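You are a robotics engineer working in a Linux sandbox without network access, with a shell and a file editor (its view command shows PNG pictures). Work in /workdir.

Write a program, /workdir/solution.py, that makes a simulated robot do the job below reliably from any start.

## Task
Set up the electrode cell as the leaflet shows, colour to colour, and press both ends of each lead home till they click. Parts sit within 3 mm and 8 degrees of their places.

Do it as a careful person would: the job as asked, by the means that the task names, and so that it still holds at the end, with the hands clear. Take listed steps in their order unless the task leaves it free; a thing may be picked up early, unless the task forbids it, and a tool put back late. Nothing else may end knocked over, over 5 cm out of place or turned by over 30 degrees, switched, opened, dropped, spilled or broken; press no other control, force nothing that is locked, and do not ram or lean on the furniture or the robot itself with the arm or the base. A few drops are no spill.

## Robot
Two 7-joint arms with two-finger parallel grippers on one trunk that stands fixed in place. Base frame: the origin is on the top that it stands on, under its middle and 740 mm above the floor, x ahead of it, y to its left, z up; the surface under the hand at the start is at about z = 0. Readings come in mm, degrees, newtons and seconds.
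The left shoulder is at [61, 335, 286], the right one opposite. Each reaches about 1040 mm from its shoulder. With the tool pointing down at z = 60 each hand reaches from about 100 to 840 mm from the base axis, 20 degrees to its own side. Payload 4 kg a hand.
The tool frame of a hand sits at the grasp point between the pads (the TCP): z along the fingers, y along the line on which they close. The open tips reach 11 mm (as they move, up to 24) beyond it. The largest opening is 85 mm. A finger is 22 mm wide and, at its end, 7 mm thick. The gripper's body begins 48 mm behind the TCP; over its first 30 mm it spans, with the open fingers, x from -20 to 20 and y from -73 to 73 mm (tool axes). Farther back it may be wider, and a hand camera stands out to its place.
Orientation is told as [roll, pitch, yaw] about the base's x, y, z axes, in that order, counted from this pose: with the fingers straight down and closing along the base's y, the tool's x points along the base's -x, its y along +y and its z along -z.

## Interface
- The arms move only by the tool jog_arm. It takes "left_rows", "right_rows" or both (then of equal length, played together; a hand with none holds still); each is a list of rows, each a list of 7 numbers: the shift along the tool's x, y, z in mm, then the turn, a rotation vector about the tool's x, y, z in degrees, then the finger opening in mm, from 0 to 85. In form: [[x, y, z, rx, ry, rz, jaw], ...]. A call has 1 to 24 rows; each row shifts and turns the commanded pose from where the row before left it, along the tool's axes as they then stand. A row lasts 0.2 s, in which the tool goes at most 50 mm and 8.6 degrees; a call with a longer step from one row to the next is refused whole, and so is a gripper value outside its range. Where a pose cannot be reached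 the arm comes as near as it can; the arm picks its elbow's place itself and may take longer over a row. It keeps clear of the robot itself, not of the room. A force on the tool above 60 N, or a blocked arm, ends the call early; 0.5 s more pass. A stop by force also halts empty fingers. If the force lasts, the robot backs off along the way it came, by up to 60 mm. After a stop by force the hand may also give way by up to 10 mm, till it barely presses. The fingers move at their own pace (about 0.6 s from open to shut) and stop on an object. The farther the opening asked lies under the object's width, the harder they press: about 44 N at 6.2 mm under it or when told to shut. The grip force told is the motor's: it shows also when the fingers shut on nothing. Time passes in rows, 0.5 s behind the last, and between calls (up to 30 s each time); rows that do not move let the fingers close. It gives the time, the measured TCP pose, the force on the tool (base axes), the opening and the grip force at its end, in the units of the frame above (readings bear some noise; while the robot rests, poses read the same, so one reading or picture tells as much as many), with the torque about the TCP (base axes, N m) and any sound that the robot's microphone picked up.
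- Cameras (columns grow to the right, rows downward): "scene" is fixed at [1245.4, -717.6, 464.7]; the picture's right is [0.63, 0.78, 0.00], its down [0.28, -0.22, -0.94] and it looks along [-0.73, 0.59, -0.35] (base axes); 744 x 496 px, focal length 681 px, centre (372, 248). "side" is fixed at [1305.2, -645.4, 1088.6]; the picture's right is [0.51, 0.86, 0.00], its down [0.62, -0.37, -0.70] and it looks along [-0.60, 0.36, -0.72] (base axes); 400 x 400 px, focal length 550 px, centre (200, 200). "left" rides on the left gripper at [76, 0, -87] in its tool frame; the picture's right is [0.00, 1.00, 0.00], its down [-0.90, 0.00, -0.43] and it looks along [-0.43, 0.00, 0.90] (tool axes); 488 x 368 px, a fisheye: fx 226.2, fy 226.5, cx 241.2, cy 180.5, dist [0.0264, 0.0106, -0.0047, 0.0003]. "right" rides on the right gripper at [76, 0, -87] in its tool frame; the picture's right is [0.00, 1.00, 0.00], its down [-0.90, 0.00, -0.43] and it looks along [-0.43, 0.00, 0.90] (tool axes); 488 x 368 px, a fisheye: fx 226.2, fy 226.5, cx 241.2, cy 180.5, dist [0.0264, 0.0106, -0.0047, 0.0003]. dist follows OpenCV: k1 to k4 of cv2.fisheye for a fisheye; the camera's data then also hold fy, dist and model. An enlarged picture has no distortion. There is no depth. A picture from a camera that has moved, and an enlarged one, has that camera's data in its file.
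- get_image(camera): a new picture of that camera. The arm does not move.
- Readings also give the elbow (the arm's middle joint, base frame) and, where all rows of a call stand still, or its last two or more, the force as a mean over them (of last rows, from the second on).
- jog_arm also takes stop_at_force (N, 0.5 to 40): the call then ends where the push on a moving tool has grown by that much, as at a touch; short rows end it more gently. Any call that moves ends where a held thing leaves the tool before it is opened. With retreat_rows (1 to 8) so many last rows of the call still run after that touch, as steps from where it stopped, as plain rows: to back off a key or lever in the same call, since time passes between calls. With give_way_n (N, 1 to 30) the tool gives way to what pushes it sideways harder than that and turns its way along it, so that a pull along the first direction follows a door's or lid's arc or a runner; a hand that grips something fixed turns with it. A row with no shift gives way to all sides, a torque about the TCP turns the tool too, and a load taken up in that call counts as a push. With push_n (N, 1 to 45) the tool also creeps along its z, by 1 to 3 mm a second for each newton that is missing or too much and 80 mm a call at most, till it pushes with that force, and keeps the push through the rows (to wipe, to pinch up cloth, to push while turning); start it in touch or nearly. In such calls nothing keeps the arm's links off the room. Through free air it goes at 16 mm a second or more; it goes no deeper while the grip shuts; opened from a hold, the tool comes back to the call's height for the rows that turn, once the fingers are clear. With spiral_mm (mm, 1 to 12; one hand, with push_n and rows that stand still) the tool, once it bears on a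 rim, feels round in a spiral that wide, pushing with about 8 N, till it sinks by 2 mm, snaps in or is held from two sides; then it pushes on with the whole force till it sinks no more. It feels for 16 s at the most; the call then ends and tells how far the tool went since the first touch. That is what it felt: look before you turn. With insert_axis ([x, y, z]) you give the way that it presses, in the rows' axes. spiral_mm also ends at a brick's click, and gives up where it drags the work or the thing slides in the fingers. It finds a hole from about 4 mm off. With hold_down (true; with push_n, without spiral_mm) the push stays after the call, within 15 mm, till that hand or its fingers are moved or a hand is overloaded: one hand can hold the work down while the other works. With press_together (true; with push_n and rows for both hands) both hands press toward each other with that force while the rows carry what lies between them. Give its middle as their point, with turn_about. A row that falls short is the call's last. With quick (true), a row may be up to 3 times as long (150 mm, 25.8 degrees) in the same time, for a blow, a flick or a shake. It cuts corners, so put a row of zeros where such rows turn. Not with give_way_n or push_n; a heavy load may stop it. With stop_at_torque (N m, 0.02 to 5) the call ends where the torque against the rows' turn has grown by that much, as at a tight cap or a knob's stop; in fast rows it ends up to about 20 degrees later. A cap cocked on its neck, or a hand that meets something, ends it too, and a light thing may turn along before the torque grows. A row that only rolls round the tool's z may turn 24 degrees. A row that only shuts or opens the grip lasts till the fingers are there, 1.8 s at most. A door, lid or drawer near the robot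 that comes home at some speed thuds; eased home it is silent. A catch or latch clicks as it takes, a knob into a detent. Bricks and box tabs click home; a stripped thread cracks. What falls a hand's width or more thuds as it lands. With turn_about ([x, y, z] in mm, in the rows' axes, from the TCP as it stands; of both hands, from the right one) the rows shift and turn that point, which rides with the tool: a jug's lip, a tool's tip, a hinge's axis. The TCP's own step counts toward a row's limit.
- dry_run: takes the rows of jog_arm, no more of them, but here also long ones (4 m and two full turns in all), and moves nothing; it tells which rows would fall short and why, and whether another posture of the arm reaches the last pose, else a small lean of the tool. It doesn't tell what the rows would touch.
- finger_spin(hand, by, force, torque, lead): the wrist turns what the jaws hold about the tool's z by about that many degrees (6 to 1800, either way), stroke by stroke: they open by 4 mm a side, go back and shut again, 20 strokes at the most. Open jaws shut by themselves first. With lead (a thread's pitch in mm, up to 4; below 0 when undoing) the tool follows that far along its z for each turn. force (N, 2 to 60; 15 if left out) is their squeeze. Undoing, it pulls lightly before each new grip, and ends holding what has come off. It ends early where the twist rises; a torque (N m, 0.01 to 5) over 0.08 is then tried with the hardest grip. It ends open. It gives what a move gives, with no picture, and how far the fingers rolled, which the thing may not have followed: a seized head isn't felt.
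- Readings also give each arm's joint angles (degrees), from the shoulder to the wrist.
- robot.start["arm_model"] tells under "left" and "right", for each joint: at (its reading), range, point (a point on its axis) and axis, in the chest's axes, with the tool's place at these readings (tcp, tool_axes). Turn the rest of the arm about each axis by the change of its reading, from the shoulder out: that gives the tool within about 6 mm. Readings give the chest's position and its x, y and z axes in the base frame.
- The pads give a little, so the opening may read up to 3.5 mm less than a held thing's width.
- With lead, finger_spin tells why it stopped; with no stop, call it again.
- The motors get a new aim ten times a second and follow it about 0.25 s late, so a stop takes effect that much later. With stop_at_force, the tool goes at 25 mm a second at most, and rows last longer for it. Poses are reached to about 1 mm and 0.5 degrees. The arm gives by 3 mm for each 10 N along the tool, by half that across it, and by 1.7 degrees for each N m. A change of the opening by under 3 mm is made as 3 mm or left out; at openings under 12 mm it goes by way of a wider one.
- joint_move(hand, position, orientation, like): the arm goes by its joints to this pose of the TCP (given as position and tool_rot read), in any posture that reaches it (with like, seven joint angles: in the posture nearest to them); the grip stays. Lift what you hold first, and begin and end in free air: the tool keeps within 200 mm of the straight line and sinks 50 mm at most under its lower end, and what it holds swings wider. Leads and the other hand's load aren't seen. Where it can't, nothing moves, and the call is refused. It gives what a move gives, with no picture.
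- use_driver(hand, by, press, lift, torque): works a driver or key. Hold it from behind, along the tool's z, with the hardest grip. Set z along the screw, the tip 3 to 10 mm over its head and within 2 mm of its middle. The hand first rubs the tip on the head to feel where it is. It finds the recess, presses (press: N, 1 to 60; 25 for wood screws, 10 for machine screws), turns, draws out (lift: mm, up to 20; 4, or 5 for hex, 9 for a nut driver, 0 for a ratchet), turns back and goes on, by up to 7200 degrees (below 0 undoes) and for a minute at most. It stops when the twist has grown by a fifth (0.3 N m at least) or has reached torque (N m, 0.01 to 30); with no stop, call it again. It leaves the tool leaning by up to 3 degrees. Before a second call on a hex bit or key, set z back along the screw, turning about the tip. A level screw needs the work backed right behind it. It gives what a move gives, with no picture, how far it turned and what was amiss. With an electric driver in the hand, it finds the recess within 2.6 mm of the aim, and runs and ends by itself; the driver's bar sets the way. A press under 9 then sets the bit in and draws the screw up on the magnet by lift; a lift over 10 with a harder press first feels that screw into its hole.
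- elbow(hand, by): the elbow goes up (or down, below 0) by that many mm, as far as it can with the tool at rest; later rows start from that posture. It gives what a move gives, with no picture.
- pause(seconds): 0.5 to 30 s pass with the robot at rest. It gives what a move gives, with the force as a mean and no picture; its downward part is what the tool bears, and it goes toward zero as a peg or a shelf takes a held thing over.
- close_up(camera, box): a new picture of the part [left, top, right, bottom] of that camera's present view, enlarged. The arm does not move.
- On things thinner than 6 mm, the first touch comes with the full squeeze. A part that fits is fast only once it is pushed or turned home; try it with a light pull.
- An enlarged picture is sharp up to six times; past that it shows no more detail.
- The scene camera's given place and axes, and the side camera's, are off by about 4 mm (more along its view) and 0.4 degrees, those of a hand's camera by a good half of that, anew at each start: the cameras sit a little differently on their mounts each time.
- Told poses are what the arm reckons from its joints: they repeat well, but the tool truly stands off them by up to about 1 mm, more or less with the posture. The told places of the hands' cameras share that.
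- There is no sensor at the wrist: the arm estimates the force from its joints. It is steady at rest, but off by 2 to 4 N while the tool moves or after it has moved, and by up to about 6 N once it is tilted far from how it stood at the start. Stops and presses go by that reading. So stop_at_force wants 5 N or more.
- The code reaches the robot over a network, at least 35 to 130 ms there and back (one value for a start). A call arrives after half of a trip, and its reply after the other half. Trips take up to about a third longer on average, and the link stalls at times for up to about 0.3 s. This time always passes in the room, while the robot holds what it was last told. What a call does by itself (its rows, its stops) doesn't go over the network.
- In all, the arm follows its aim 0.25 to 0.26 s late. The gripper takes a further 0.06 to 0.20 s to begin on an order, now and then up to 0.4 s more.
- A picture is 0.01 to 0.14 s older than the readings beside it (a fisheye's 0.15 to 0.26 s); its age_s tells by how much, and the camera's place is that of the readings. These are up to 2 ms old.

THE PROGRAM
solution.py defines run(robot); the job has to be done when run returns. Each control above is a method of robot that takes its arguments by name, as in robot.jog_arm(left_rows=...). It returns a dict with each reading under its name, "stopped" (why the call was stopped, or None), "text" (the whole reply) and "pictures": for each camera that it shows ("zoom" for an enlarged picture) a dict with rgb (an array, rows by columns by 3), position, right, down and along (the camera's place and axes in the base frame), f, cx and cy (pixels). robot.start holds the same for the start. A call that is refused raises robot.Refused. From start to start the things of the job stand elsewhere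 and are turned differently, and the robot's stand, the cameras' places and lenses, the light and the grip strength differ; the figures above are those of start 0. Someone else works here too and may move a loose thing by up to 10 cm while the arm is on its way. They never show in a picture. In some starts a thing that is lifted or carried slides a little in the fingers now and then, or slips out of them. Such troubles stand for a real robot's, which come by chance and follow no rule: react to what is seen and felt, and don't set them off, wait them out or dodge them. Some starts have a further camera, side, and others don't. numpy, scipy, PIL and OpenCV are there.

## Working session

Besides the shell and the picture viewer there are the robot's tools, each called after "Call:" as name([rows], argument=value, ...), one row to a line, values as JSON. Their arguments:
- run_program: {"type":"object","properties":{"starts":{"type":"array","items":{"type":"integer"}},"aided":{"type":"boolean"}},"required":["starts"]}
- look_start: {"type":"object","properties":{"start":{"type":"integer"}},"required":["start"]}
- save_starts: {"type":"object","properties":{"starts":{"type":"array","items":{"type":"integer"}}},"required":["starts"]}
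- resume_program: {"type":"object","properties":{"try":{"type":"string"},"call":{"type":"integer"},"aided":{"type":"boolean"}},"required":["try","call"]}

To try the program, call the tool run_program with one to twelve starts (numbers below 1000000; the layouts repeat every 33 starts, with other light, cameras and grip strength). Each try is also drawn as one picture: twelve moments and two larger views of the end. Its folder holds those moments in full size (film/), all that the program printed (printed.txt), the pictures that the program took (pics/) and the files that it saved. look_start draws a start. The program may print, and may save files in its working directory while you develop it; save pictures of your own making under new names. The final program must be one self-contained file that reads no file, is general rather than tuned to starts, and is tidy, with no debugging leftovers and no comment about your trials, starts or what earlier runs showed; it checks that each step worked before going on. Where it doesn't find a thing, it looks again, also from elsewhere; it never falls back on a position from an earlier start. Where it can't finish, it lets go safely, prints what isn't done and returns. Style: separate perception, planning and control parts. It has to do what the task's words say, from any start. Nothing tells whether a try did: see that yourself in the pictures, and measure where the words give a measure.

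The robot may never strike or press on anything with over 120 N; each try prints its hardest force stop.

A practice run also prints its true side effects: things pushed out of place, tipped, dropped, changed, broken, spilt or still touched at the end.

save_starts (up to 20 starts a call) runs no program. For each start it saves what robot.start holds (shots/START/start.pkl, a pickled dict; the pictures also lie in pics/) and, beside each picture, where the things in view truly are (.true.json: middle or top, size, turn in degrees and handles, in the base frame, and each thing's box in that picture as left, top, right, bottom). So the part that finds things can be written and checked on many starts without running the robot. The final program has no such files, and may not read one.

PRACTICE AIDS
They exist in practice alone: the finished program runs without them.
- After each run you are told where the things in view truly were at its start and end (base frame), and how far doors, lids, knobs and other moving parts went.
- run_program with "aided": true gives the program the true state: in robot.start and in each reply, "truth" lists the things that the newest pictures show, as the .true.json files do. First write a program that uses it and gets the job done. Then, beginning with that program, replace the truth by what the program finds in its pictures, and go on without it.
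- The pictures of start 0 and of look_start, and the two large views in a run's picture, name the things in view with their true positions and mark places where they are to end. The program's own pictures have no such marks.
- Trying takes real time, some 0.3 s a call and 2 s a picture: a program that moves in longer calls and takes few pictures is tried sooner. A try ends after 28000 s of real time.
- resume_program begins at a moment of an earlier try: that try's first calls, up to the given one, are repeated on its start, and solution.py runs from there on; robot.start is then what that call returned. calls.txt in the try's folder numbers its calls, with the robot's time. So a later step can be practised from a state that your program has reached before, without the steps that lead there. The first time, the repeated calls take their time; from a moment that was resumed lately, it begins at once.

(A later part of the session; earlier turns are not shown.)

Call:
run_program(starts=[0,2,3,5,8,10,12,13,14,16,19,33], aided=true)

```text
start 0: the program ran to its end; ended at 852 s after 553 calls; force stops 0; side effects: none; picture: runs/031_start0/film.png
truly, at the start (base frame, mm): glass cell middle [675.0, -281.0, 30.0], turned 177.0 degrees; stirring magnet middle [312.0, -171.0, 6.0], turned -155.0 degrees; cell lid middle [380.0, -289.0, 11.0], turned 134.0 degrees; green electrode middle [270.0, -76.0, 51.0], turned -32.0 degrees; red electrode middle [202.0, -34.0, 51.0], turned -32.0 degrees; blue electrode middle [304.0, -97.0, 51.0], turned -32.0 degrees; yellow gas tube middle [236.0, -55.0, 52.0], turned -32.0 degrees; green connector middle [736.0, -252.0, 9.0], turned 146.0 degrees; green plug middle [756.0, -300.0, 6.0], turned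 -123.0 degrees; red connector middle [509.0, -264.0, 8.0], turned 164.0 degrees; red plug middle [690.0, -210.0, 6.0], turned -94.0 degrees; blue connector middle [919.0, -57.0, 8.0], turned -164.0 degrees; blue plug middle [847.0, -91.0, 6.0], turned 88.0 degrees; leaflet middle [422.0, 162.0, 133.0], turned 5.0 degrees; potentiostat middle [530.0, -118.0, 56.0], turned 0.0 degrees; electrode holder middle [253.0, -65.0, 27.0], turned -32.0 degrees
truly, at the end (base frame, mm): glass cell middle [455.0, -118.0, 65.0], turned -143.0 degrees; stirring magnet middle [131.0, 23.0, 10.0], turned 8.0 degrees; cell lid middle [380.0, -289.0, 11.0], turned 134.0 degrees; green electrode middle [270.0, -76.0, 51.0], turned -32.0 degrees; red electrode middle [202.0, -34.0, 51.0], turned -32.0 degrees; blue electrode middle [304.0, -97.0, 51.0], turned -32.0 degrees; yellow gas tube middle [236.0, -55.0, 52.0], turned -32.0 degrees; green connector middle [736.0, -251.0, 9.0], turned 146.0 degrees; green plug middle [756.0, -300.0, 6.0], turned -123.0 degrees; red connector middle [509.0, -264.0, 8.0], turned 164.0 degrees; red plug middle [690.0, -210.0, 6.0], turned -94.0 degrees; blue connector middle [919.0, -57.0, 8.0], turned -164.0 degrees; blue plug middle [847.0, -91.0, 6.0], turned 88.0 degrees; electrode holder middle [253.0, -65.0, 27.0], turned -32.0 degrees
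Given up, as the magnet isn't found. Not done: magnet, lid, yellow electrode, blue electrode, red electrode, green electrode, blue connector, green connector, red connector, blue plug, green plug, red plug

start 2: the program ran to its end; ended at 682 s after 482 calls; force stops 0; side effects: cell stirrer is still touched; picture: runs/031_start2/film.png
truly, at the start (base frame, mm): glass cell middle [458.0, -265.0, 30.0], turned 97.0 degrees; stirring magnet middle [623.0, -218.0, 6.0], turned -69.0 degrees; cell lid middle [266.0, -25.0, 11.0], turned 100.0 degrees; green electrode middle [284.0, -233.0, 51.0], turned -20.0 degrees; red electrode middle [209.0, -206.0, 51.0], turned -20.0 degrees; blue electrode middle [322.0, -247.0, 51.0], turned -20.0 degrees; yellow gas tube middle [246.0, -219.0, 52.0], turned -20.0 degrees; green connector middle [575.0, -254.0, 6.0], turned -157.0 degrees; green plug middle [852.0, -320.0, 6.0], turned -109.0 degrees; red connector middle [658.0, -22.0, 8.0], turned -128.0 degrees; red plug middle [898.0, -151.0, 6.0], turned 114.0 degrees; blue connector middle [863.0, -59.0, 8.0], turned -34.0 degrees; blue plug middle [829.0, -118.0, 6.0], turned 124.0 degrees; leaflet middle [491.0, 190.0, 133.0], turned -16.0 degrees; potentiostat middle [580.0, -118.0, 56.0], turned 0.0 degrees; electrode holder middle [265.0, -226.0, 27.0], turned -20.0 degrees
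truly, at the end (base frame, mm): glass cell middle [505.0, -118.0, 65.0], turned 144.0 degrees; stirring magnet middle [289.0, -236.0, 403.0], turned 171.0 degrees; cell lid middle [266.0, -25.0, 11.0], turned 100.0 degrees; green electrode middle [284.0, -233.0, 51.0], turned -20.0 degrees; red electrode middle [209.0, -206.0, 51.0], turned -20.0 degrees; blue electrode middle [322.0, -247.0, 51.0], turned -20.0 degrees; yellow gas tube middle [246.0, -219.0, 52.0], turned -20.0 degrees; green connector middle [575.0, -254.0, 6.0], turned -157.0 degrees; green plug middle [852.0, -320.0, 6.0], turned -109.0 degrees; red connector middle [658.0, -22.0, 8.0], turned -128.0 degrees; red plug middle [898.0, -151.0, 6.0], turned 114.0 degrees; blue connector middle [863.0, -59.0, 8.0], turned -34.0 degrees; blue plug middle [829.0, -118.0, 6.0], turned 124.0 degrees; electrode holder middle [265.0, -226.0, 27.0], turned -20.0 degrees
Given up, as the magnet isn't found. Not done: magnet, lid, yellow electrode, blue electrode, red electrode, green electrode, blue connector, green connector, red connector, blue plug, green plug, red plug

start 3: the program ran to its end; ended at 745 s after 526 calls; force stops 0; side effects: cell stirrer is still touched; picture: runs/031_start3/film.png
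truly, at the start (base frame, mm): glass cell middle [308.0, -344.0, 30.0], turned -109.0 degrees; stirring magnet middle [732.0, -294.0, 6.0], turned -149.0 degrees; cell lid middle [168.0, -269.0, 11.0], turned -167.0 degrees; green electrode middle [117.0, -126.0, 51.0], turned -9.0 degrees; red electrode middle [38.0, -114.0, 51.0], turned -9.0 degrees; blue electrode middle [156.0, -132.0, 51.0], turned -9.0 degrees; yellow gas tube middle [77.0, -120.0, 52.0], turned -9.0 degrees; green connector middle [817.0, -270.0, 8.0], turned -57.0 degrees; green plug middle [675.0, -358.0, 6.0], turned 68.0 degrees; red connector middle [705.0, 4.0, 8.0], turned 55.0 degrees; red plug middle [682.0, -163.0, 6.0], turned -129.0 degrees; blue connector middle [531.0, -5.0, 8.0], turned 122.0 degrees; blue plug middle [733.0, -77.0, 6.0], turned 83.0 degrees; leaflet middle [486.0, 182.0, 133.0], turned 12.0 degrees; potentiostat middle [430.0, -118.0, 56.0], turned 0.0 degrees; blue lead middle [656.0, -51.0, 2.0]
truly, at the end (base frame, mm): glass cell middle [355.0, -117.0, 65.0], turned -149.0 degrees; stirring magnet middle [315.0, -262.0, 405.0], turned -42.0 degrees; cell lid middle [168.0, -269.0, 11.0], turned -167.0 degrees; green electrode middle [117.0, -126.0, 51.0], turned -9.0 degrees; red electrode middle [38.0, -114.0, 51.0], turned -9.0 degrees; blue electrode middle [156.0, -132.0, 51.0], turned -9.0 degrees; yellow gas tube middle [77.0, -120.0, 52.0], turned -9.0 degrees; green connector middle [817.0, -270.0, 8.0], turned -57.0 degrees; green plug middle [675.0, -358.0, 6.0], turned 68.0 degrees; red connector middle [705.0, 4.0, 8.0], turned 55.0 degrees; red plug middle [682.0, -163.0, 6.0], turned -129.0 degrees; blue connector middle [531.0,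 -5.0, 8.0], turned 122.0 degrees; blue plug middle [733.0, -77.0, 6.0], turned 83.0 degrees; potentiostat middle [430.0, -118.0, 56.0], turned 0.0 degrees
Given up, as the magnet isn't found. Not done: magnet, lid, yellow electrode, blue electrode, red electrode, green electrode, blue connector, green connector, red connector, blue plug, green plug, red plug

start 5: the program ran to its end; ended at 1248 s after 881 calls; force stops 0; side effects: green clip on the floor; green plug on the floor; picture: runs/031_start5/film.png
truly, at the start (base frame, mm): glass cell middle [289.0, -285.0, 30.0], turned 67.0 degrees; stirring magnet middle [608.0, -212.0, 6.0], turned -109.0 degrees; cell lid middle [421.0, -255.0, 11.0], turned -99.0 degrees; green electrode middle [268.0, -156.0, 51.0], turned -19.0 degrees; red electrode middle [192.0, -130.0, 51.0], turned -19.0 degrees; blue electrode middle [306.0, -168.0, 51.0], turned -19.0 degrees; yellow gas tube middle [230.0, -143.0, 52.0], turned -19.0 degrees; green connector middle [734.0, -246.0, 7.0], turned 167.0 degrees; green plug middle [843.0, -203.0, 6.0], turned -91.0 degrees; red connector middle [655.0, -10.0, 8.0], turned -27.0 degrees; red plug middle [859.0, -147.0, 6.0], turned 96.0 degrees; blue connector middle [518.0, 28.0, 8.0], turned 86.0 degrees; blue plug middle [801.0, -18.0, 6.0], turned 96.0 degrees; leaflet middle [594.0, 219.0, 133.0], turned -1.0 degrees; potentiostat middle [530.0, -118.0, 56.0], turned 0.0 degrees; blue lead middle [682.0, -11.0, 4.0]
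truly, at the end (base frame, mm): glass cell middle [455.0, -117.0, 65.0], turned 135.0 degrees; stirring magnet middle [456.0, -118.0, 45.0], turned 149.0 degrees; cell lid middle [455.0, -105.0, 98.0], turned 0.0 degrees; green electrode middle [441.0, -130.0, 106.0], turned -102.0 degrees; red electrode middle [468.0, -131.0, 106.0], turned -105.0 degrees; blue electrode middle [468.0, -104.0, 106.0], turned -54.0 degrees; yellow gas tube middle [441.0, -104.0, 107.0], turned -82.0 degrees; green connector middle [543.0, -1755.0, -730.0], turned -92.0 degrees; green plug middle [485.0, -1866.0, -734.0], turned 136.0 degrees; red connector middle [468.0, -134.0, 148.0], turned -96.0 degrees; red plug middle [455.0, -228.0, 8.0], turned 151.0 degrees; blue connector middle [466.0, -105.0, 148.0], turned -149.0 degrees; blue plug middle [413.0, -225.0, 8.0], turned -36.0 degrees; blue lead middle [426.0, -141.0, 66.0]; red lead middle [412.0, -202.0, 51.0]; electrode holder middle [249.0, -149.0, 27.0], turned -19.0 degrees
Given up, as the green connector isn't found. Not done: green connector, blue plug, green plug, red plug

start 8: the program ran to its end; ended at 1407 s after 1038 calls; force stops 0; side effects: green clip on the floor; green plug on the floor; picture: runs/031_start8/film.png
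truly, at the start (base frame, mm): glass cell middle [864.0, 135.0, 30.0], turned 52.0 degrees; stirring magnet middle [332.0, 349.0, 6.0], turned -173.0 degrees; cell lid middle [448.0, 279.0, 11.0], turned -178.0 degrees; green electrode middle [716.0, 38.0, 51.0], turned -178.0 degrees; red electrode middle [796.0, 41.0, 51.0], turned -178.0 degrees; blue electrode middle [676.0, 36.0, 51.0], turned -178.0 degrees; yellow gas tube middle [756.0, 39.0, 52.0], turned -178.0 degrees; green connector middle [273.0, 114.0, 8.0], turned -150.0 degrees; green plug middle [276.0, 250.0, 6.0], turned 96.0 degrees; red connector middle [212.0, 363.0, 8.0], turned 0.0 degrees; red plug middle [274.0, 164.0, 6.0], turned 89.0 degrees; blue connector middle [379.0, 329.0, 7.0], turned -119.0 degrees; blue plug middle [252.0, 67.0, 6.0], turned -69.0 degrees; leaflet middle [392.0, -95.0, 133.0], turned 170.0 degrees; potentiostat middle [470.0, 118.0, 56.0], turned 180.0 degrees; blue lead middle [258.0, 186.0, 4.0]
truly, at the end (base frame, mm): glass cell middle [545.0, 118.0, 65.0], turned -20.0 degrees; stirring magnet middle [544.0, 118.0, 45.0], turned 178.0 degrees; cell lid middle [545.0, 107.0, 98.0], turned -179.0 degrees; green electrode middle [558.0, 132.0, 106.0], turned 171.0 degrees; red electrode middle [531.0, 133.0, 106.0], turned -132.0 degrees; blue electrode middle [532.0, 105.0, 106.0], turned -134.0 degrees; yellow gas tube middle [558.0, 106.0, 107.0], turned -159.0 degrees; green connector middle [682.0, 358.0, -729.0], turned 126.0 degrees; green plug middle [396.0, 588.0, -734.0], turned 34.0 degrees; red connector middle [531.0, 136.0, 148.0], turned 93.0 degrees; red plug middle [477.0, 275.0, 6.0], turned -166.0 degrees; blue connector middle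 [529.0, 106.0, 148.0], turned 166.0 degrees; blue plug middle [507.0, 259.0, 6.0], turned 33.0 degrees; red lead middle [553.0, 199.0, 65.0]; blue lead middle [452.0, 210.0, 60.0]; potentiostat middle [470.0, 118.0, 56.0], turned 180.0 degrees
EXC RuntimeError('dev limit')

start 10: the program ran to its end; ended at 582 s after 437 calls; force stops 0; side effects: none; picture: runs/031_start10/film.png
truly, at the start (base frame, mm): glass cell middle [726.0, -291.0, 30.0], turned 32.0 degrees; stirring magnet middle [506.0, 52.0, 6.0], turned -16.0 degrees; cell lid middle [262.0, -329.0, 11.0], turned -12.0 degrees; green electrode middle [385.0, -198.0, 51.0], turned -25.0 degrees; red electrode middle [312.0, -164.0, 51.0], turned -25.0 degrees; blue electrode middle [421.0, -214.0, 51.0], turned -25.0 degrees; yellow gas tube middle [348.0, -181.0, 52.0], turned -25.0 degrees; green connector middle [877.0, -317.0, 8.0], turned 167.0 degrees; green plug middle [1005.0, -247.0, 6.0], turned -108.0 degrees; red connector middle [489.0, 98.0, 7.0], turned -67.0 degrees; red plug middle [803.0, -22.0, 6.0], turned 110.0 degrees; blue connector middle [845.0, -43.0, 8.0], turned 78.0 degrees; blue plug middle [943.0, 3.0, 6.0], turned 80.0 degrees; electrode holder middle [367.0, -189.0, 27.0], turned -25.0 degrees; potentiostat middle [630.0, -118.0, 56.0], turned 0.0 degrees
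truly, at the end (base frame, mm): glass cell middle [556.0, -118.0, 65.0], turned 67.0 degrees; stirring magnet middle [777.0, -161.0, 10.0], turned -100.0 degrees; cell lid middle [262.0, -329.0, 11.0], turned -12.0 degrees; green electrode middle [385.0, -198.0, 51.0], turned -25.0 degrees; red electrode middle [312.0, -164.0, 51.0], turned -25.0 degrees; blue electrode middle [421.0, -214.0, 51.0], turned -25.0 degrees; yellow gas tube middle [348.0, -181.0, 52.0], turned -25.0 degrees; green connector middle [877.0, -317.0, 8.0], turned 167.0 degrees; green plug middle [1005.0, -247.0, 6.0], turned -108.0 degrees; red connector middle [489.0, 98.0, 7.0], turned -67.0 degrees; red plug middle [803.0, -22.0, 6.0], turned 116.0 degrees; blue connector middle [845.0, -43.0, 8.0], turned 78.0 degrees; blue plug middle [943.0, 3.0, 6.0], turned 80.0 degrees; electrode holder middle [367.0, -189.0, 27.0], turned -25.0 degrees
Given up, as the magnet isn't found. Not done: magnet, lid, yellow electrode, blue electrode, red electrode, green electrode, blue connector, green connector, red connector, blue plug, green plug, red plug

start 12: the program ran to its end; ended at 664 s after 500 calls; force stops 0; side effects: none; picture: runs/031_start12/film.png
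truly, at the start (base frame, mm): glass cell middle [194.0, -335.0, 30.0], turned -162.0 degrees; stirring magnet middle [673.0, -262.0, 6.0], turned 145.0 degrees; cell lid middle [368.0, -252.0, 11.0], turned -138.0 degrees; green electrode middle [286.0, -105.0, 51.0], turned -20.0 degrees; red electrode middle [211.0, -78.0, 51.0], turned -20.0 degrees; blue electrode middle [324.0, -119.0, 51.0], turned -20.0 degrees; yellow gas tube middle [249.0, -91.0, 52.0], turned -20.0 degrees; green connector middle [598.0, -283.0, 8.0], turned 94.0 degrees; green plug middle [817.0, -333.0, 6.0], turned -95.0 degrees; red connector middle [517.0, -275.0, 7.0], turned 57.0 degrees; red plug middle [849.0, -195.0, 6.0], turned -160.0 degrees; blue connector middle [733.0, -298.0, 8.0], turned 34.0 degrees; blue plug middle [702.0, -14.0, 6.0], turned 111.0 degrees; leaflet middle [485.0, 191.0, 133.0], turned -6.0 degrees; potentiostat middle [530.0, -118.0, 56.0], turned 0.0 degrees; electrode holder middle [268.0, -98.0, 27.0], turned -20.0 degrees
truly, at the end (base frame, mm): glass cell middle [455.0, -118.0, 65.0], turned 149.0 degrees; stirring magnet middle [288.0, -335.0, 10.0], turned 12.0 degrees; cell lid middle [369.0, -251.0, 11.0], turned -137.0 degrees; green electrode middle [286.0, -105.0, 51.0], turned -20.0 degrees; red electrode middle [211.0, -78.0, 51.0], turned -20.0 degrees; blue electrode middle [324.0, -119.0, 51.0], turned -20.0 degrees; yellow gas tube middle [249.0, -91.0, 52.0], turned -20.0 degrees; green connector middle [598.0, -283.0, 8.0], turned 94.0 degrees; green plug middle [817.0, -333.0, 6.0], turned -95.0 degrees; red connector middle [517.0, -275.0, 7.0], turned 57.0 degrees; red plug middle [849.0, -195.0, 6.0], turned -160.0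 degrees; blue connector middle [733.0, -298.0, 8.0], turned 34.0 degrees; blue plug middle [702.0, -14.0, 6.0], turned 111.0 degrees
Given up, as the magnet isn't found. Not done: magnet, lid, yellow electrode, blue electrode, red electrode, green electrode, blue connector, green connector, red connector, blue plug, green plug, red plug

start 13: the program ran to its end; ended at 734 s after 550 calls; force stops 0; side effects: cell stirrer is still touched; picture: runs/031_start13/film.png
truly, at the start (base frame, mm): glass cell middle [364.0, -40.0, 30.0], turned -148.0 degrees; stirring magnet middle [331.0, -258.0, 6.0], turned -48.0 degrees; cell lid middle [470.0, -264.0, 11.0], turned -59.0 degrees; green electrode middle [340.0, -158.0, 51.0], turned 4.0 degrees; red electrode middle [260.0, -163.0, 51.0], turned 4.0 degrees; blue electrode middle [380.0, -155.0, 51.0], turned 4.0 degrees; yellow gas tube middle [300.0, -160.0, 52.0], turned 4.0 degrees; green connector middle [605.0, -224.0, 8.0], turned 97.0 degrees; green plug middle [903.0, -251.0, 6.0], turned -93.0 degrees; red connector middle [688.0, -256.0, 7.0], turned -118.0 degrees; red plug middle [834.0, -172.0, 6.0], turned 84.0 degrees; blue connector middle [745.0, -350.0, 7.0], turned 168.0 degrees; blue plug middle [921.0, -91.0, 6.0], turned 90.0 degrees; electrode holder middle [320.0, -159.0, 27.0], turned 4.0 degrees; potentiostat middle [580.0, -118.0, 56.0], turned 0.0 degrees; leaflet middle [706.0, 113.0, 133.0], turned 14.0 degrees
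truly, at the end (base frame, mm): glass cell middle [506.0, -117.0, 65.0], turned -159.0 degrees; stirring magnet middle [315.0, -263.0, 406.0], turned -45.0 degrees; cell lid middle [470.0, -264.0, 11.0], turned -59.0 degrees; green electrode middle [340.0, -158.0, 51.0], turned 4.0 degrees; red electrode middle [260.0, -163.0, 51.0], turned 4.0 degrees; blue electrode middle [380.0, -155.0, 51.0], turned 4.0 degrees; yellow gas tube middle [300.0, -160.0, 52.0], turned 4.0 degrees; green connector middle [605.0, -224.0, 8.0], turned 97.0 degrees; green plug middle [903.0, -251.0, 6.0], turned -93.0 degrees; red connector middle [688.0, -256.0, 7.0], turned -118.0 degrees; red plug middle [834.0, -172.0, 6.0], turned 84.0 degrees; blue connector middle [745.0, -350.0, 7.0], turned 168.0 degrees; blue plug middle [921.0, -91.0, 6.0], turned 90.0 degrees; electrode holder middle [320.0, -159.0, 27.0], turned 4.0 degrees
Given up, as the magnet isn't found. Not done: magnet, lid, yellow electrode, blue electrode, red electrode, green electrode, blue connector, green connector, red connector, blue plug, green plug, red plug

start 14: the program ran to its end; ended at 1390 s after 965 calls; force stops 0; side effects: none; picture: runs/031_start14/film.png
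truly, at the start (base frame, mm): glass cell middle [704.0, -337.0, 30.0], turned 33.0 degrees; stirring magnet middle [513.0, -227.0, 6.0], turned 172.0 degrees; cell lid middle [494.0, -336.0, 11.0], turned 175.0 degrees; green electrode middle [308.0, -240.0, 51.0], turned 6.0 degrees; red electrode middle [229.0, -248.0, 51.0], turned 6.0 degrees; blue electrode middle [348.0, -235.0, 51.0], turned 6.0 degrees; yellow gas tube middle [268.0, -244.0, 52.0], turned 6.0 degrees; green connector middle [594.0, -4.0, 8.0], turned 70.0 degrees; green plug middle [744.0, -241.0, 6.0], turned -89.0 degrees; red connector middle [830.0, -13.0, 7.0], turned 152.0 degrees; red plug middle [840.0, -179.0, 6.0], turned 103.0 degrees; blue connector middle [744.0, -38.0, 8.0], turned 108.0 degrees; blue plug middle [844.0, 6.0, 6.0], turned 126.0 degrees; leaflet middle [461.0, 164.0, 133.0], turned 4.0 degrees; potentiostat middle [530.0, -118.0, 56.0], turned 0.0 degrees; electrode holder middle [288.0, -242.0, 27.0], turned 6.0 degrees
truly, at the end (base frame, mm): glass cell middle [455.0, -118.0, 65.0], turned 81.0 degrees; stirring magnet middle [454.0, -118.0, 45.0], turned 178.0 degrees; cell lid middle [455.0, -105.0, 98.0], turned -2.0 degrees; green electrode middle [440.0, -130.0, 106.0], turned -46.0 degrees; red electrode middle [467.0, -131.0, 106.0], turned -105.0 degrees; blue electrode middle [468.0, -104.0, 106.0], turned -23.0 degrees; yellow gas tube middle [441.0, -104.0, 107.0], turned -73.0 degrees; green connector middle [435.0, -131.0, 148.0], turned -150.0 degrees; green plug middle [393.0, -266.0, 6.0], turned -159.0 degrees; red connector middle [539.0, -368.0, 7.0], turned 5.0 degrees; red plug middle [494.0, -361.0, 6.0], turned 8.0 degrees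; blue connector middle [647.0, -363.0, 7.0], turned -46.0 degrees; blue plug middle [742.0, -114.0, 6.0], turned -44.0 degrees; red lead middle [573.0, -365.0, 3.0]; blue lead middle [678.0, -258.0, 3.0]; potentiostat middle [530.0, -118.0, 56.0], turned 0.0 degrees
EXC RuntimeError('dev limit')

start 16: the program ran to its end; ended at 649 s after 482 calls; force stops 0; side effects: cell stirrer is still touched; picture: runs/031_start16/film.png
truly, at the start (base frame, mm): glass cell middle [276.0, -17.0, 30.0], turned 99.0 degrees; stirring magnet middle [428.0, 7.0, 6.0], turned 158.0 degrees; cell lid middle [478.0, -283.0, 11.0], turned 48.0 degrees; green electrode middle [267.0, -226.0, 51.0], turned 9.0 degrees; red electrode middle [188.0, -239.0, 51.0], turned 9.0 degrees; blue electrode middle [306.0, -219.0, 51.0], turned 9.0 degrees; yellow gas tube middle [227.0, -232.0, 52.0], turned 9.0 degrees; green connector middle [622.0, -16.0, 8.0], turned 152.0 degrees; green plug middle [714.0, -290.0, 6.0], turned -109.0 degrees; red connector middle [587.0, -324.0, 7.0], turned -156.0 degrees; red plug middle [811.0, -239.0, 6.0], turned 118.0 degrees; blue connector middle [481.0, 6.0, 8.0], turned 51.0 degrees; blue plug middle [733.0, -84.0, 6.0], turned 82.0 degrees; potentiostat middle [530.0, -118.0, 56.0], turned 0.0 degrees; leaflet middle [480.0, 166.0, 133.0], turned -7.0 degrees; blue lead middle [648.0, -50.0, 5.0]
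truly, at the end (base frame, mm): glass cell middle [455.0, -118.0, 65.0], turned 108.0 degrees; stirring magnet middle [315.0, -260.0, 404.0], turned -63.0 degrees; cell lid middle [478.0, -283.0, 11.0], turned 48.0 degrees; green electrode middle [267.0, -226.0, 51.0], turned 9.0 degrees; red electrode middle [188.0, -239.0, 51.0], turned 9.0 degrees; blue electrode middle [306.0, -219.0, 51.0], turned 9.0 degrees; yellow gas tube middle [227.0, -232.0, 52.0], turned 9.0 degrees; green connector middle [622.0, -16.0, 8.0], turned 152.0 degrees; green plug middle [714.0, -290.0, 6.0], turned -109.0 degrees; red connector middle [587.0, -324.0, 7.0], turned -156.0 degrees; red plug middle [811.0, -239.0, 6.0], turned 118.0 degrees; blue connector middle [481.0, 6.0, 8.0], turned 51.0 degrees; blue plug middle [733.0, -84.0, 6.0], turned 82.0 degrees; electrode holder middle [247.0, -229.0, 27.0], turned 9.0 degrees
Given up, as the magnet isn't found. Not done: magnet, lid, yellow electrode, blue electrode, red electrode, green electrode, blue connector, green connector, red connector, blue plug, green plug, red plug

start 19: the program ran to its end; ended at 643 s after 484 calls; force stops 0; side effects: cell stirrer is still touched; picture: runs/031_start19/film.png
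truly, at the start (base frame, mm): glass cell middle [526.0, -254.0, 30.0], turned 47.0 degrees; stirring magnet middle [369.0, -207.0, 6.0], turned 158.0 degrees; cell lid middle [240.0, -207.0, 11.0], turned -80.0 degrees; green electrode middle [214.0, -57.0, 51.0], turned 37.0 degrees; red electrode middle [150.0, -106.0, 51.0], turned 37.0 degrees; blue electrode middle [245.0, -33.0, 51.0], turned 37.0 degrees; yellow gas tube middle [182.0, -82.0, 52.0], turned 37.0 degrees; green connector middle [670.0, -255.0, 7.0], turned -46.0 degrees; green plug middle [815.0, -330.0, 6.0], turned -18.0 degrees; red connector middle [725.0, -143.0, 7.0], turned -148.0 degrees; red plug middle [844.0, -100.0, 6.0], turned 89.0 degrees; blue connector middle [695.0, -348.0, 9.0], turned -161.0 degrees; blue plug middle [905.0, -87.0, 6.0], turned 74.0 degrees; potentiostat middle [530.0, -118.0, 56.0], turned 0.0 degrees; leaflet middle [613.0, 211.0, 133.0], turned -3.0 degrees; electrode holder middle [198.0, -69.0, 27.0], turned 37.0 degrees
truly, at the end (base frame, mm): glass cell middle [455.0, -118.0, 65.0], turned 57.0 degrees; stirring magnet middle [279.0, -200.0, 403.0], turned 99.0 degrees; cell lid middle [240.0, -207.0, 11.0], turned -80.0 degrees; green electrode middle [214.0, -57.0, 51.0], turned 37.0 degrees; red electrode middle [150.0, -106.0, 51.0], turned 37.0 degrees; blue electrode middle [245.0, -33.0, 51.0], turned 37.0 degrees; yellow gas tube middle [182.0, -82.0, 52.0], turned 37.0 degrees; green connector middle [670.0, -255.0, 7.0], turned -46.0 degrees; green plug middle [815.0, -330.0, 6.0], turned -18.0 degrees; red connector middle [725.0, -143.0, 7.0], turned -148.0 degrees; red plug middle [844.0, -100.0, 6.0], turned 89.0 degrees;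 blue connector middle [695.0, -348.0, 9.0], turned -161.0 degrees; blue plug middle [905.0, -87.0, 6.0], turned 74.0 degrees; electrode holder middle [198.0, -69.0, 27.0], turned 37.0 degrees
Given up, as the magnet isn't found. Not done: magnet, lid, yellow electrode, blue electrode, red electrode, green electrode, blue connector, green connector, red connector, blue plug, green plug, red plug

start 33: the program ran to its end; ended at 599 s after 459 calls; force stops 0; side effects: none; picture: runs/031_start33/film.png
truly, at the start (base frame, mm): glass cell middle [675.0, -281.0, 30.0], turned 177.0 degrees; stirring magnet middle [312.0, -171.0, 6.0], turned -155.0 degrees; cell lid middle [380.0, -289.0, 11.0], turned 134.0 degrees; green electrode middle [270.0, -76.0, 51.0], turned -32.0 degrees; red electrode middle [202.0, -34.0, 51.0], turned -32.0 degrees; blue electrode middle [304.0, -97.0, 51.0], turned -32.0 degrees; yellow gas tube middle [236.0, -55.0, 52.0], turned -32.0 degrees; green connector middle [736.0, -252.0, 9.0], turned 146.0 degrees; green plug middle [756.0, -300.0, 6.0], turned -123.0 degrees; red connector middle [509.0, -264.0, 8.0], turned 164.0 degrees; red plug middle [690.0, -210.0, 6.0], turned -94.0 degrees; blue connector middle [919.0, -57.0, 8.0], turned -164.0 degrees; blue plug middle [847.0, -91.0, 6.0], turned 88.0 degrees; leaflet middle [422.0, 162.0, 133.0], turned 5.0 degrees; green lead middle [751.0, -338.0, 7.0]; red lead middle [636.0, -234.0, 2.0]
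truly, at the end (base frame, mm): glass cell middle [455.0, -118.0, 65.0], turned -141.0 degrees; stirring magnet middle [467.0, -107.0, 49.0], turned 145.0 degrees; cell lid middle [380.0, -289.0, 11.0], turned 134.0 degrees; green electrode middle [270.0, -76.0, 51.0], turned -32.0 degrees; red electrode middle [202.0, -34.0, 51.0], turned -32.0 degrees; blue electrode middle [304.0, -97.0, 51.0], turned -32.0 degrees; yellow gas tube middle [236.0, -55.0, 52.0], turned -32.0 degrees; green connector middle [734.0, -251.0, 8.0], turned 145.0 degrees; green plug middle [756.0, -300.0, 6.0], turned -123.0 degrees; red connector middle [509.0, -264.0, 8.0], turned 164.0 degrees; red plug middle [690.0, -210.0, 6.0], turned -93.0 degrees; blue connector middle [919.0, -57.0, 8.0], turned -164.0 degrees; blue plug middle [847.0, -91.0, 6.0], turned 88.0 degrees; electrode holder middle [253.0, -65.0, 27.0], turned -32.0 degrees
Given up, as the magnet isn't found. Not done: magnet, lid, yellow electrode, blue electrode, red electrode, green electrode, blue connector, green connector, red connector, blue plug, green plug, red plug
```

```bash
cd /workdir; python dev/sum.py 031
```

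```text
0: gl ma#114[doesn't go in] maB???#167[arm was stopped on its way] ma???????#233[isn't found] ma?????#293[isn't found] ma??????#362[isn't found] ma???????#431[isn't found] ma??????#500[isn't found] ma??#552[isn't found]  | ['552'] end cpu 34 clock 851.5 Given up, as the magnet isn't found. Not done: magnet, lid, yellow electrode, blue electrode, red electrode, green electrode, blue connector, green connector, red connector, blue plug, green plug, red
2: gl? ma#119[doesn't go in] maB#157[doesn't go in] maB?????#207[arm was stopped on its way] ma#232[isn't where it was] ma#268[isn't in its seat] ma????#328[isn't found] ma???#368[isn't found] REFUSED joint_move was refused: it found no way there; nothing moved maF??RR????#478[isn't found]  | ['478'] end cpu 33 clock 681.6 Given up, as the magnet isn't found. Not done: magnet, lid, yellow electrode, blue electrode, red electrode, green electrode, blue connector, green connector, red connector, blue plug, green plug, red
3: gl ma#110[doesn't go in] maB?????????#198[isn't found] ma??????#261[isn't found] ma?????#318[isn't found] ma????#369[isn't found] ma????#420[isn't found] ma????#471[isn't found] ma?????#525[isn't found]  | ['525'] end cpu 35 clock 744.5 Given up, as the magnet isn't found. Not done: magnet, lid, yellow electrode, blue electrode, red electrode, green electrode, blue connector, green connector, red connector, blue plug, green plug, red
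5: gl ma#110[doesn't go in] maB li ye be re#266[doesn't go in] reB ge bcFH.. rc.. gc??#571[isn't found] gc??#623[isn't found] gc??#665[isn't found] gc??#707[isn't found] gc?#750[isn't found] gc??#792[isn't found] gc??#837[isn't found] gc??#879[isn't found]  | ['879'] end cpu 59 clock 1247.8 Given up, as the green connector isn't found. Not done: green connector, blue plug, green plug, red plug
8: gl ma li ye#176[isn't in its seat] ye??#233[isn't found] ye be re ge REFUSED joint_move was refused: it found no way there; nothing moved REFUSED joint_move was refused: it found no way there; nothing moved REFUSED joint_move was refused: it found no way there; nothing moved REFUSED joint_move was refused: it found no way there; nothing moved REFUSED joint_move was refused: it found no way there; nothing moved REFUSED joint_move was refused: it found no way there; nothing moved REFUSED joint_move was refused: it found no way there; nothing moved REFUSED joint_move was refused: it found no way there; nothing moved REFUSED joint_move was refused: it found no way there; nothing moved REFUSED joint_move was refused: it found no way there; nothing moved REFUSED joint_move was refused: it found no way there; nothing moved REFUSED joint_move was refused: it found no way there; nothing moved bcFRR#375[hand finds no way] bcB#422[fingers don't hold blue connector] gcF..#520[isn't in its seat] gc????#592[isn't found] rcF.... bcF#745[something is under fingers] bcFF.. gc#893[isn't found] gc#926[isn't found] gc#959[isn't found] gc#992[isn't found] gc#1025[isn't found] EXC RuntimeError('dev limit') ['attempt:2189', 'g:2324', 'check:1811', 'look:1591', 'picture:1567', 'rest:1527', 'call:2263']  | ['1025'] end cpu 85 clock 1406.7 EXC RuntimeError('dev limit')
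10: gl ma#117[isn't in its seat] ma??#157[isn't found] ma???#196[isn't found] ma??????#253[isn't found] ma?????#301[isn't found] ma????#349[isn't found] ma???#394[isn't found] ma??#436[isn't found]  | ['436'] end cpu 32 clock 581.7 Given up, as the magnet isn't found. Not done: magnet, lid, yellow electrode, blue electrode, red electrode, green electrode, blue connector, green connector, red connector, blue plug, green plug, red
12: gl ma#110[doesn't go in] maB???????#192[isn't found] ma??#237[isn't found] ma#247[arm was stopped on its way] ma?????#307[isn't found] ma??????#370[isn't found] ma???????#436[isn't found] ma??????#499[isn't found]  | ['499'] end cpu 35 clock 664.5 Given up, as the magnet isn't found. Not done: magnet, lid, yellow electrode, blue electrode, red electrode, green electrode, blue connector, green connector, red connector, blue plug, green plug, red
13: gl ma#110[doesn't go in] maB?????????#195[isn't found] ma??????#252[isn't found] ma???????#318[isn't found] ma?????#375[isn't found] ma??????#432[isn't found] ma???#480[isn't found] ma????????#549[isn't found]  | ['549'] end cpu 38 clock 733.4 Given up, as the magnet isn't found. Not done: magnet, lid, yellow electrode, blue electrode, red electrode, green electrode, blue connector, green connector, red connector, blue plug, green plug, red
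14: gl? ma#110[has slipped out] ma li#163[has slipped out] li ye be re ge gcF........ bcF#500[arm was stopped on its way] rcFF................#737[doesn't go in] rcBF#800[arm was stopped on its way] bcHFF#916[arm was stopped on its way] EXC RuntimeError('dev limit') ['g:2324', 'take:1913', 'g:2324', 'refine:1739', 'picture:1567', 'rest:1527', 'call:2263'] F | ['963'] end cpu 84 clock 1389.5 EXC RuntimeError('dev limit')
16: gl ma#106[has moved in fingers] maB????#162[arm was stopped on its way] ma??#228[doesn't go in] maB???#254[arm was stopped on its way] ma????#305[isn't found] maF#336[has slipped out] maF??????#427[isn't found] ma?????#481[isn't found]  | ['481'] end cpu 31 clock 648.9 Given up, as the magnet isn't found. Not done: magnet, lid, yellow electrode, blue electrode, red electrode, green electrode, blue connector, green connector, red connector, blue plug, green plug, red
19: gl ma#110[doesn't go in] maB?????????#192[isn't found] ma????#243[isn't found] ma????#294[isn't found] ma??#336[isn't found] ma???#384[isn't found] ma????#435[isn't found] ma???#483[isn't found]  | ['483'] end cpu 34 clock 643.4 Given up, as the magnet isn't found. Not done: magnet, lid, yellow electrode, blue electrode, red electrode, green electrode, blue connector, green connector, red connector, blue plug, green plug, red
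33: gl ma#104[arm was stopped on its way] ma????#164[isn't found] ma????#221[isn't found] ma???#263[isn't found] ma???#308[isn't found] ma????#353[isn't found] ma?????#407[isn't found] ma????#458[isn't found]  | ['458'] end cpu 33 clock 599.2 Given up, as the magnet isn't found. Not done: magnet, lid, yellow electrode, blue electrode, red electrode, green electrode, blue connector, green connector, red connector, blue plug, green plug, red
```

```bash
cd /workdir; wc -l src/*.py; ls dev runs | tr '\n' ' '; python dev/sum.py 031
```

```text
   186 src/a_geometry.py
   288 src/b_view.py
   287 src/c_things.py
   223 src/d_motion.py
   392 src/e_plan.py
   192 src/f_hand.py
   260 src/g_observer.py
   280 src/h_worker.py
   143 src/i_job.py
  2251 total
dev: base.py dbg.py e1.py e10.py e2.py e3.py e4.py e5.py e6.py e7.py e8.py e9.py ed.py grid.py hi.sh kin.py l.py lib.py lo.sh mk.sh ov.py res.py s1.py sheet.py sum.py t1.py t10.py t11.py t12.py t13.py t14.py t15.py t16.py t17.py t18.py t2.py t3.py t4.py t5.py t6.py t7.py t8.py t9.py tab.py x1.py x2.py x3.py x4.py x5.py  runs: 002_start0 003_start0 004_start0 005_start0 006_start0 007_start0 007_start33 008_start0 008_start33 009_start0 010_start0 011_start0 012_start0 013_start0 014_start0 015_start0 016_start0 016_start8 017_start8 018_start0 018_start1 018_start10 018_start11 018_start12 018_start14 018_start17 018_start2 018_start3 018_start5 018_start7 018_start9 019_start0 019_start11 019_start12 019_start14 019_start2 019_start3 019_start7 019_start9 021_start0 022_start0 023_start0 023_start11 023_start12 024_start0 024_start11 024_start12 024_start33 025_start0 025_start11 025_start12 026_start11 027_start12 028_start12 029_start12 030_start12 031_start0 031_start10 031_start12 031_start13 031_start14 031_start16 031_start19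 031_start2 031_start3 031_start33 031_start5 031_start8 0: gl ma#114[doesn't go in] maB???#167[arm was stopped on its way] ma???????#233[isn't found] ma?????#293[isn't found] ma??????#362[isn't found] ma???????#431[isn't found] ma??????#500[isn't found] ma??#552[isn't found]  | ['552'] end cpu 34 clock 851.5 Given up, as the magnet isn't found. Not done: magnet, lid, yellow electrode, blue electrode, red electrode, green electrode, blue connector, green connector, red connector, blue plug, green plug, red
2: gl? ma#119[doesn't go in] maB#157[doesn't go in] maB?????#207[arm was stopped on its way] ma#232[isn't where it was] ma#268[isn't in its seat] ma????#328[isn't found] ma???#368[isn't found] REFUSED joint_move was refused: it found no way there; nothing moved maF??RR????#478[isn't found]  | ['478'] end cpu 33 clock 681.6 Given up, as the magnet isn't found. Not done: magnet, lid, yellow electrode, blue electrode, red electrode, green electrode, blue connector, green connector, red connector, blue plug, green plug, red
3: gl ma#110[doesn't go in] maB?????????#198[isn't found] ma??????#261[isn't found] ma?????#318[isn't found] ma????#369[isn't found] ma????#420[isn't found] ma????#471[isn't found] ma?????#525[isn't found]  | ['525'] end cpu 35 clock 744.5 Given up, as the magnet isn't found. Not done: magnet, lid, yellow electrode, blue electrode, red electrode, green electrode, blue connector, green connector, red connector, blue plug, green plug, red
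5: gl ma#110[doesn't go in] maB li ye be re#266[doesn't go in] reB ge bcFH.. rc.. gc??#571[isn't found] gc??#623[isn't found] gc??#665[isn't found] gc??#707[isn't found] gc?#750[isn't found] gc??#792[isn't found] gc??#837[isn't found] gc??#879[isn't found]  | ['879'] end cpu 59 clock 1247.8 Given up, as the green connector isn't found. Not done: green connector, blue plug, green plug, red plug
8: gl ma li ye#176[isn't in its seat] ye??#233[isn't found] ye be re ge REFUSED joint_move was refused: it found no way there; nothing moved REFUSED joint_move was refused: it found no way there; nothing moved REFUSED joint_move was refused: it found no way there; nothing moved REFUSED joint_move was refused: it found no way there; nothing moved REFUSED joint_move was refused: it found no way there; nothing moved REFUSED joint_move was refused: it found no way there; nothing moved REFUSED joint_move was refused: it found no way there; nothing moved REFUSED joint_move was refused: it found no way there; nothing moved REFUSED joint_move was refused: it found no way there; nothing moved REFUSED joint_move was refused: it found no way there; nothing moved REFUSED joint_move was refused: it found no way there; nothing moved REFUSED joint_move was refused: it found no way there; nothing moved bcFRR#375[hand finds no way] bcB#422[fingers don't hold blue connector] gcF..#520[isn't in its seat] gc????#592[isn't found] rcF.... bcF#745[something is under fingers] bcFF.. gc#893[isn't found] gc#926[isn't found] gc#959[isn't found] gc#992[isn't found] gc#1025[isn't found] EXC RuntimeError('dev limit') ['attempt:2189', 'g:2324', 'check:1811', 'look:1591', 'picture:1567', 'rest:1527', 'call:2263']  | ['1025'] end cpu 85 clock 1406.7 EXC RuntimeError('dev limit')
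10: gl ma#117[isn't in its seat] ma??#157[isn't found] ma???#196[isn't found] ma??????#253[isn't found] ma?????#301[isn't found] ma????#349[isn't found] ma???#394[isn't found] ma??#436[isn't found]  | ['436'] end cpu 32 clock 581.7 Given up, as the magnet isn't found. Not done: magnet, lid, yellow electrode, blue electrode, red electrode, green electrode, blue connector, green connector, red connector, blue plug, green plug, red
12: gl ma#110[doesn't go in] maB???????#192[isn't found] ma??#237[isn't found] ma#247[arm was stopped on its way] ma?????#307[isn't found] ma??????#370[isn't found] ma???????#436[isn't found] ma??????#499[isn't found]  | ['499'] end cpu 35 clock 664.5 Given up, as the magnet isn't found. Not done: magnet, lid, yellow electrode, blue electrode, red electrode, green electrode, blue connector, green connector, red connector, blue plug, green plug, red
13: gl ma#110[doesn't go in] maB?????????#195[isn't found] ma??????#252[isn't found] ma???????#318[isn't found] ma?????#375[isn't found] ma??????#432[isn't found] ma???#480[isn't found] ma????????#549[isn't found]  | ['549'] end cpu 38 clock 733.4 Given up, as the magnet isn't found. Not done: magnet, lid, yellow electrode, blue electrode, red electrode, green electrode, blue connector, green connector, red connector, blue plug, green plug, red
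14: gl? ma#110[has slipped out] ma li#163[has slipped out] li ye be re ge gcF........ bcF#500[arm was stopped on its way] rcFF................#737[doesn't go in] rcBF#800[arm was stopped on its way] bcHFF#916[arm was stopped on its way] EXC RuntimeError('dev limit') ['g:2324', 'take:1913', 'g:2324', 'refine:1739', 'picture:1567', 'rest:1527', 'call:2263'] F | ['963'] end cpu 84 clock 1389.5 EXC RuntimeError('dev limit')
16: gl ma#106[has moved in fingers] maB????#162[arm was stopped on its way] ma??#228[doesn't go in] maB???#254[arm was stopped on its way] ma????#305[isn't found] maF#336[has slipped out] maF??????#427[isn't found] ma?????#481[isn't found]  | ['481'] end cpu 31 clock 648.9 Given up, as the magnet isn't found. Not done: magnet, lid, yellow electrode, blue electrode, red electrode, green electrode, blue connector, green connector, red connector, blue plug, green plug, red
19: gl ma#110[doesn't go in] maB?????????#192[isn't found] ma????#243[isn't found] ma????#294[isn't found] ma??#336[isn't found] ma???#384[isn't found] ma????#435[isn't found] ma???#483[isn't found]  | ['483'] end cpu 34 clock 643.4 Given up, as the magnet isn't found. Not done: magnet, lid, yellow electrode, blue electrode, red electrode, green electrode, blue connector, green connector, red connector, blue plug, green plug, red
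33: gl ma#104[arm was stopped on its way] ma????#164[isn't found] ma????#221[isn't found] ma???#263[isn't found] ma???#308[isn't found] ma????#353[isn't found] ma?????#407[isn't found] ma????#458[isn't found]  | ['458'] end cpu 33 clock 599.2 Given up, as the magnet isn't found. Not done: magnet, lid, yellow electrode, blue electrode, red electrode, green electrode, blue connector, green connector, red connector, blue plug, green plug, red
```

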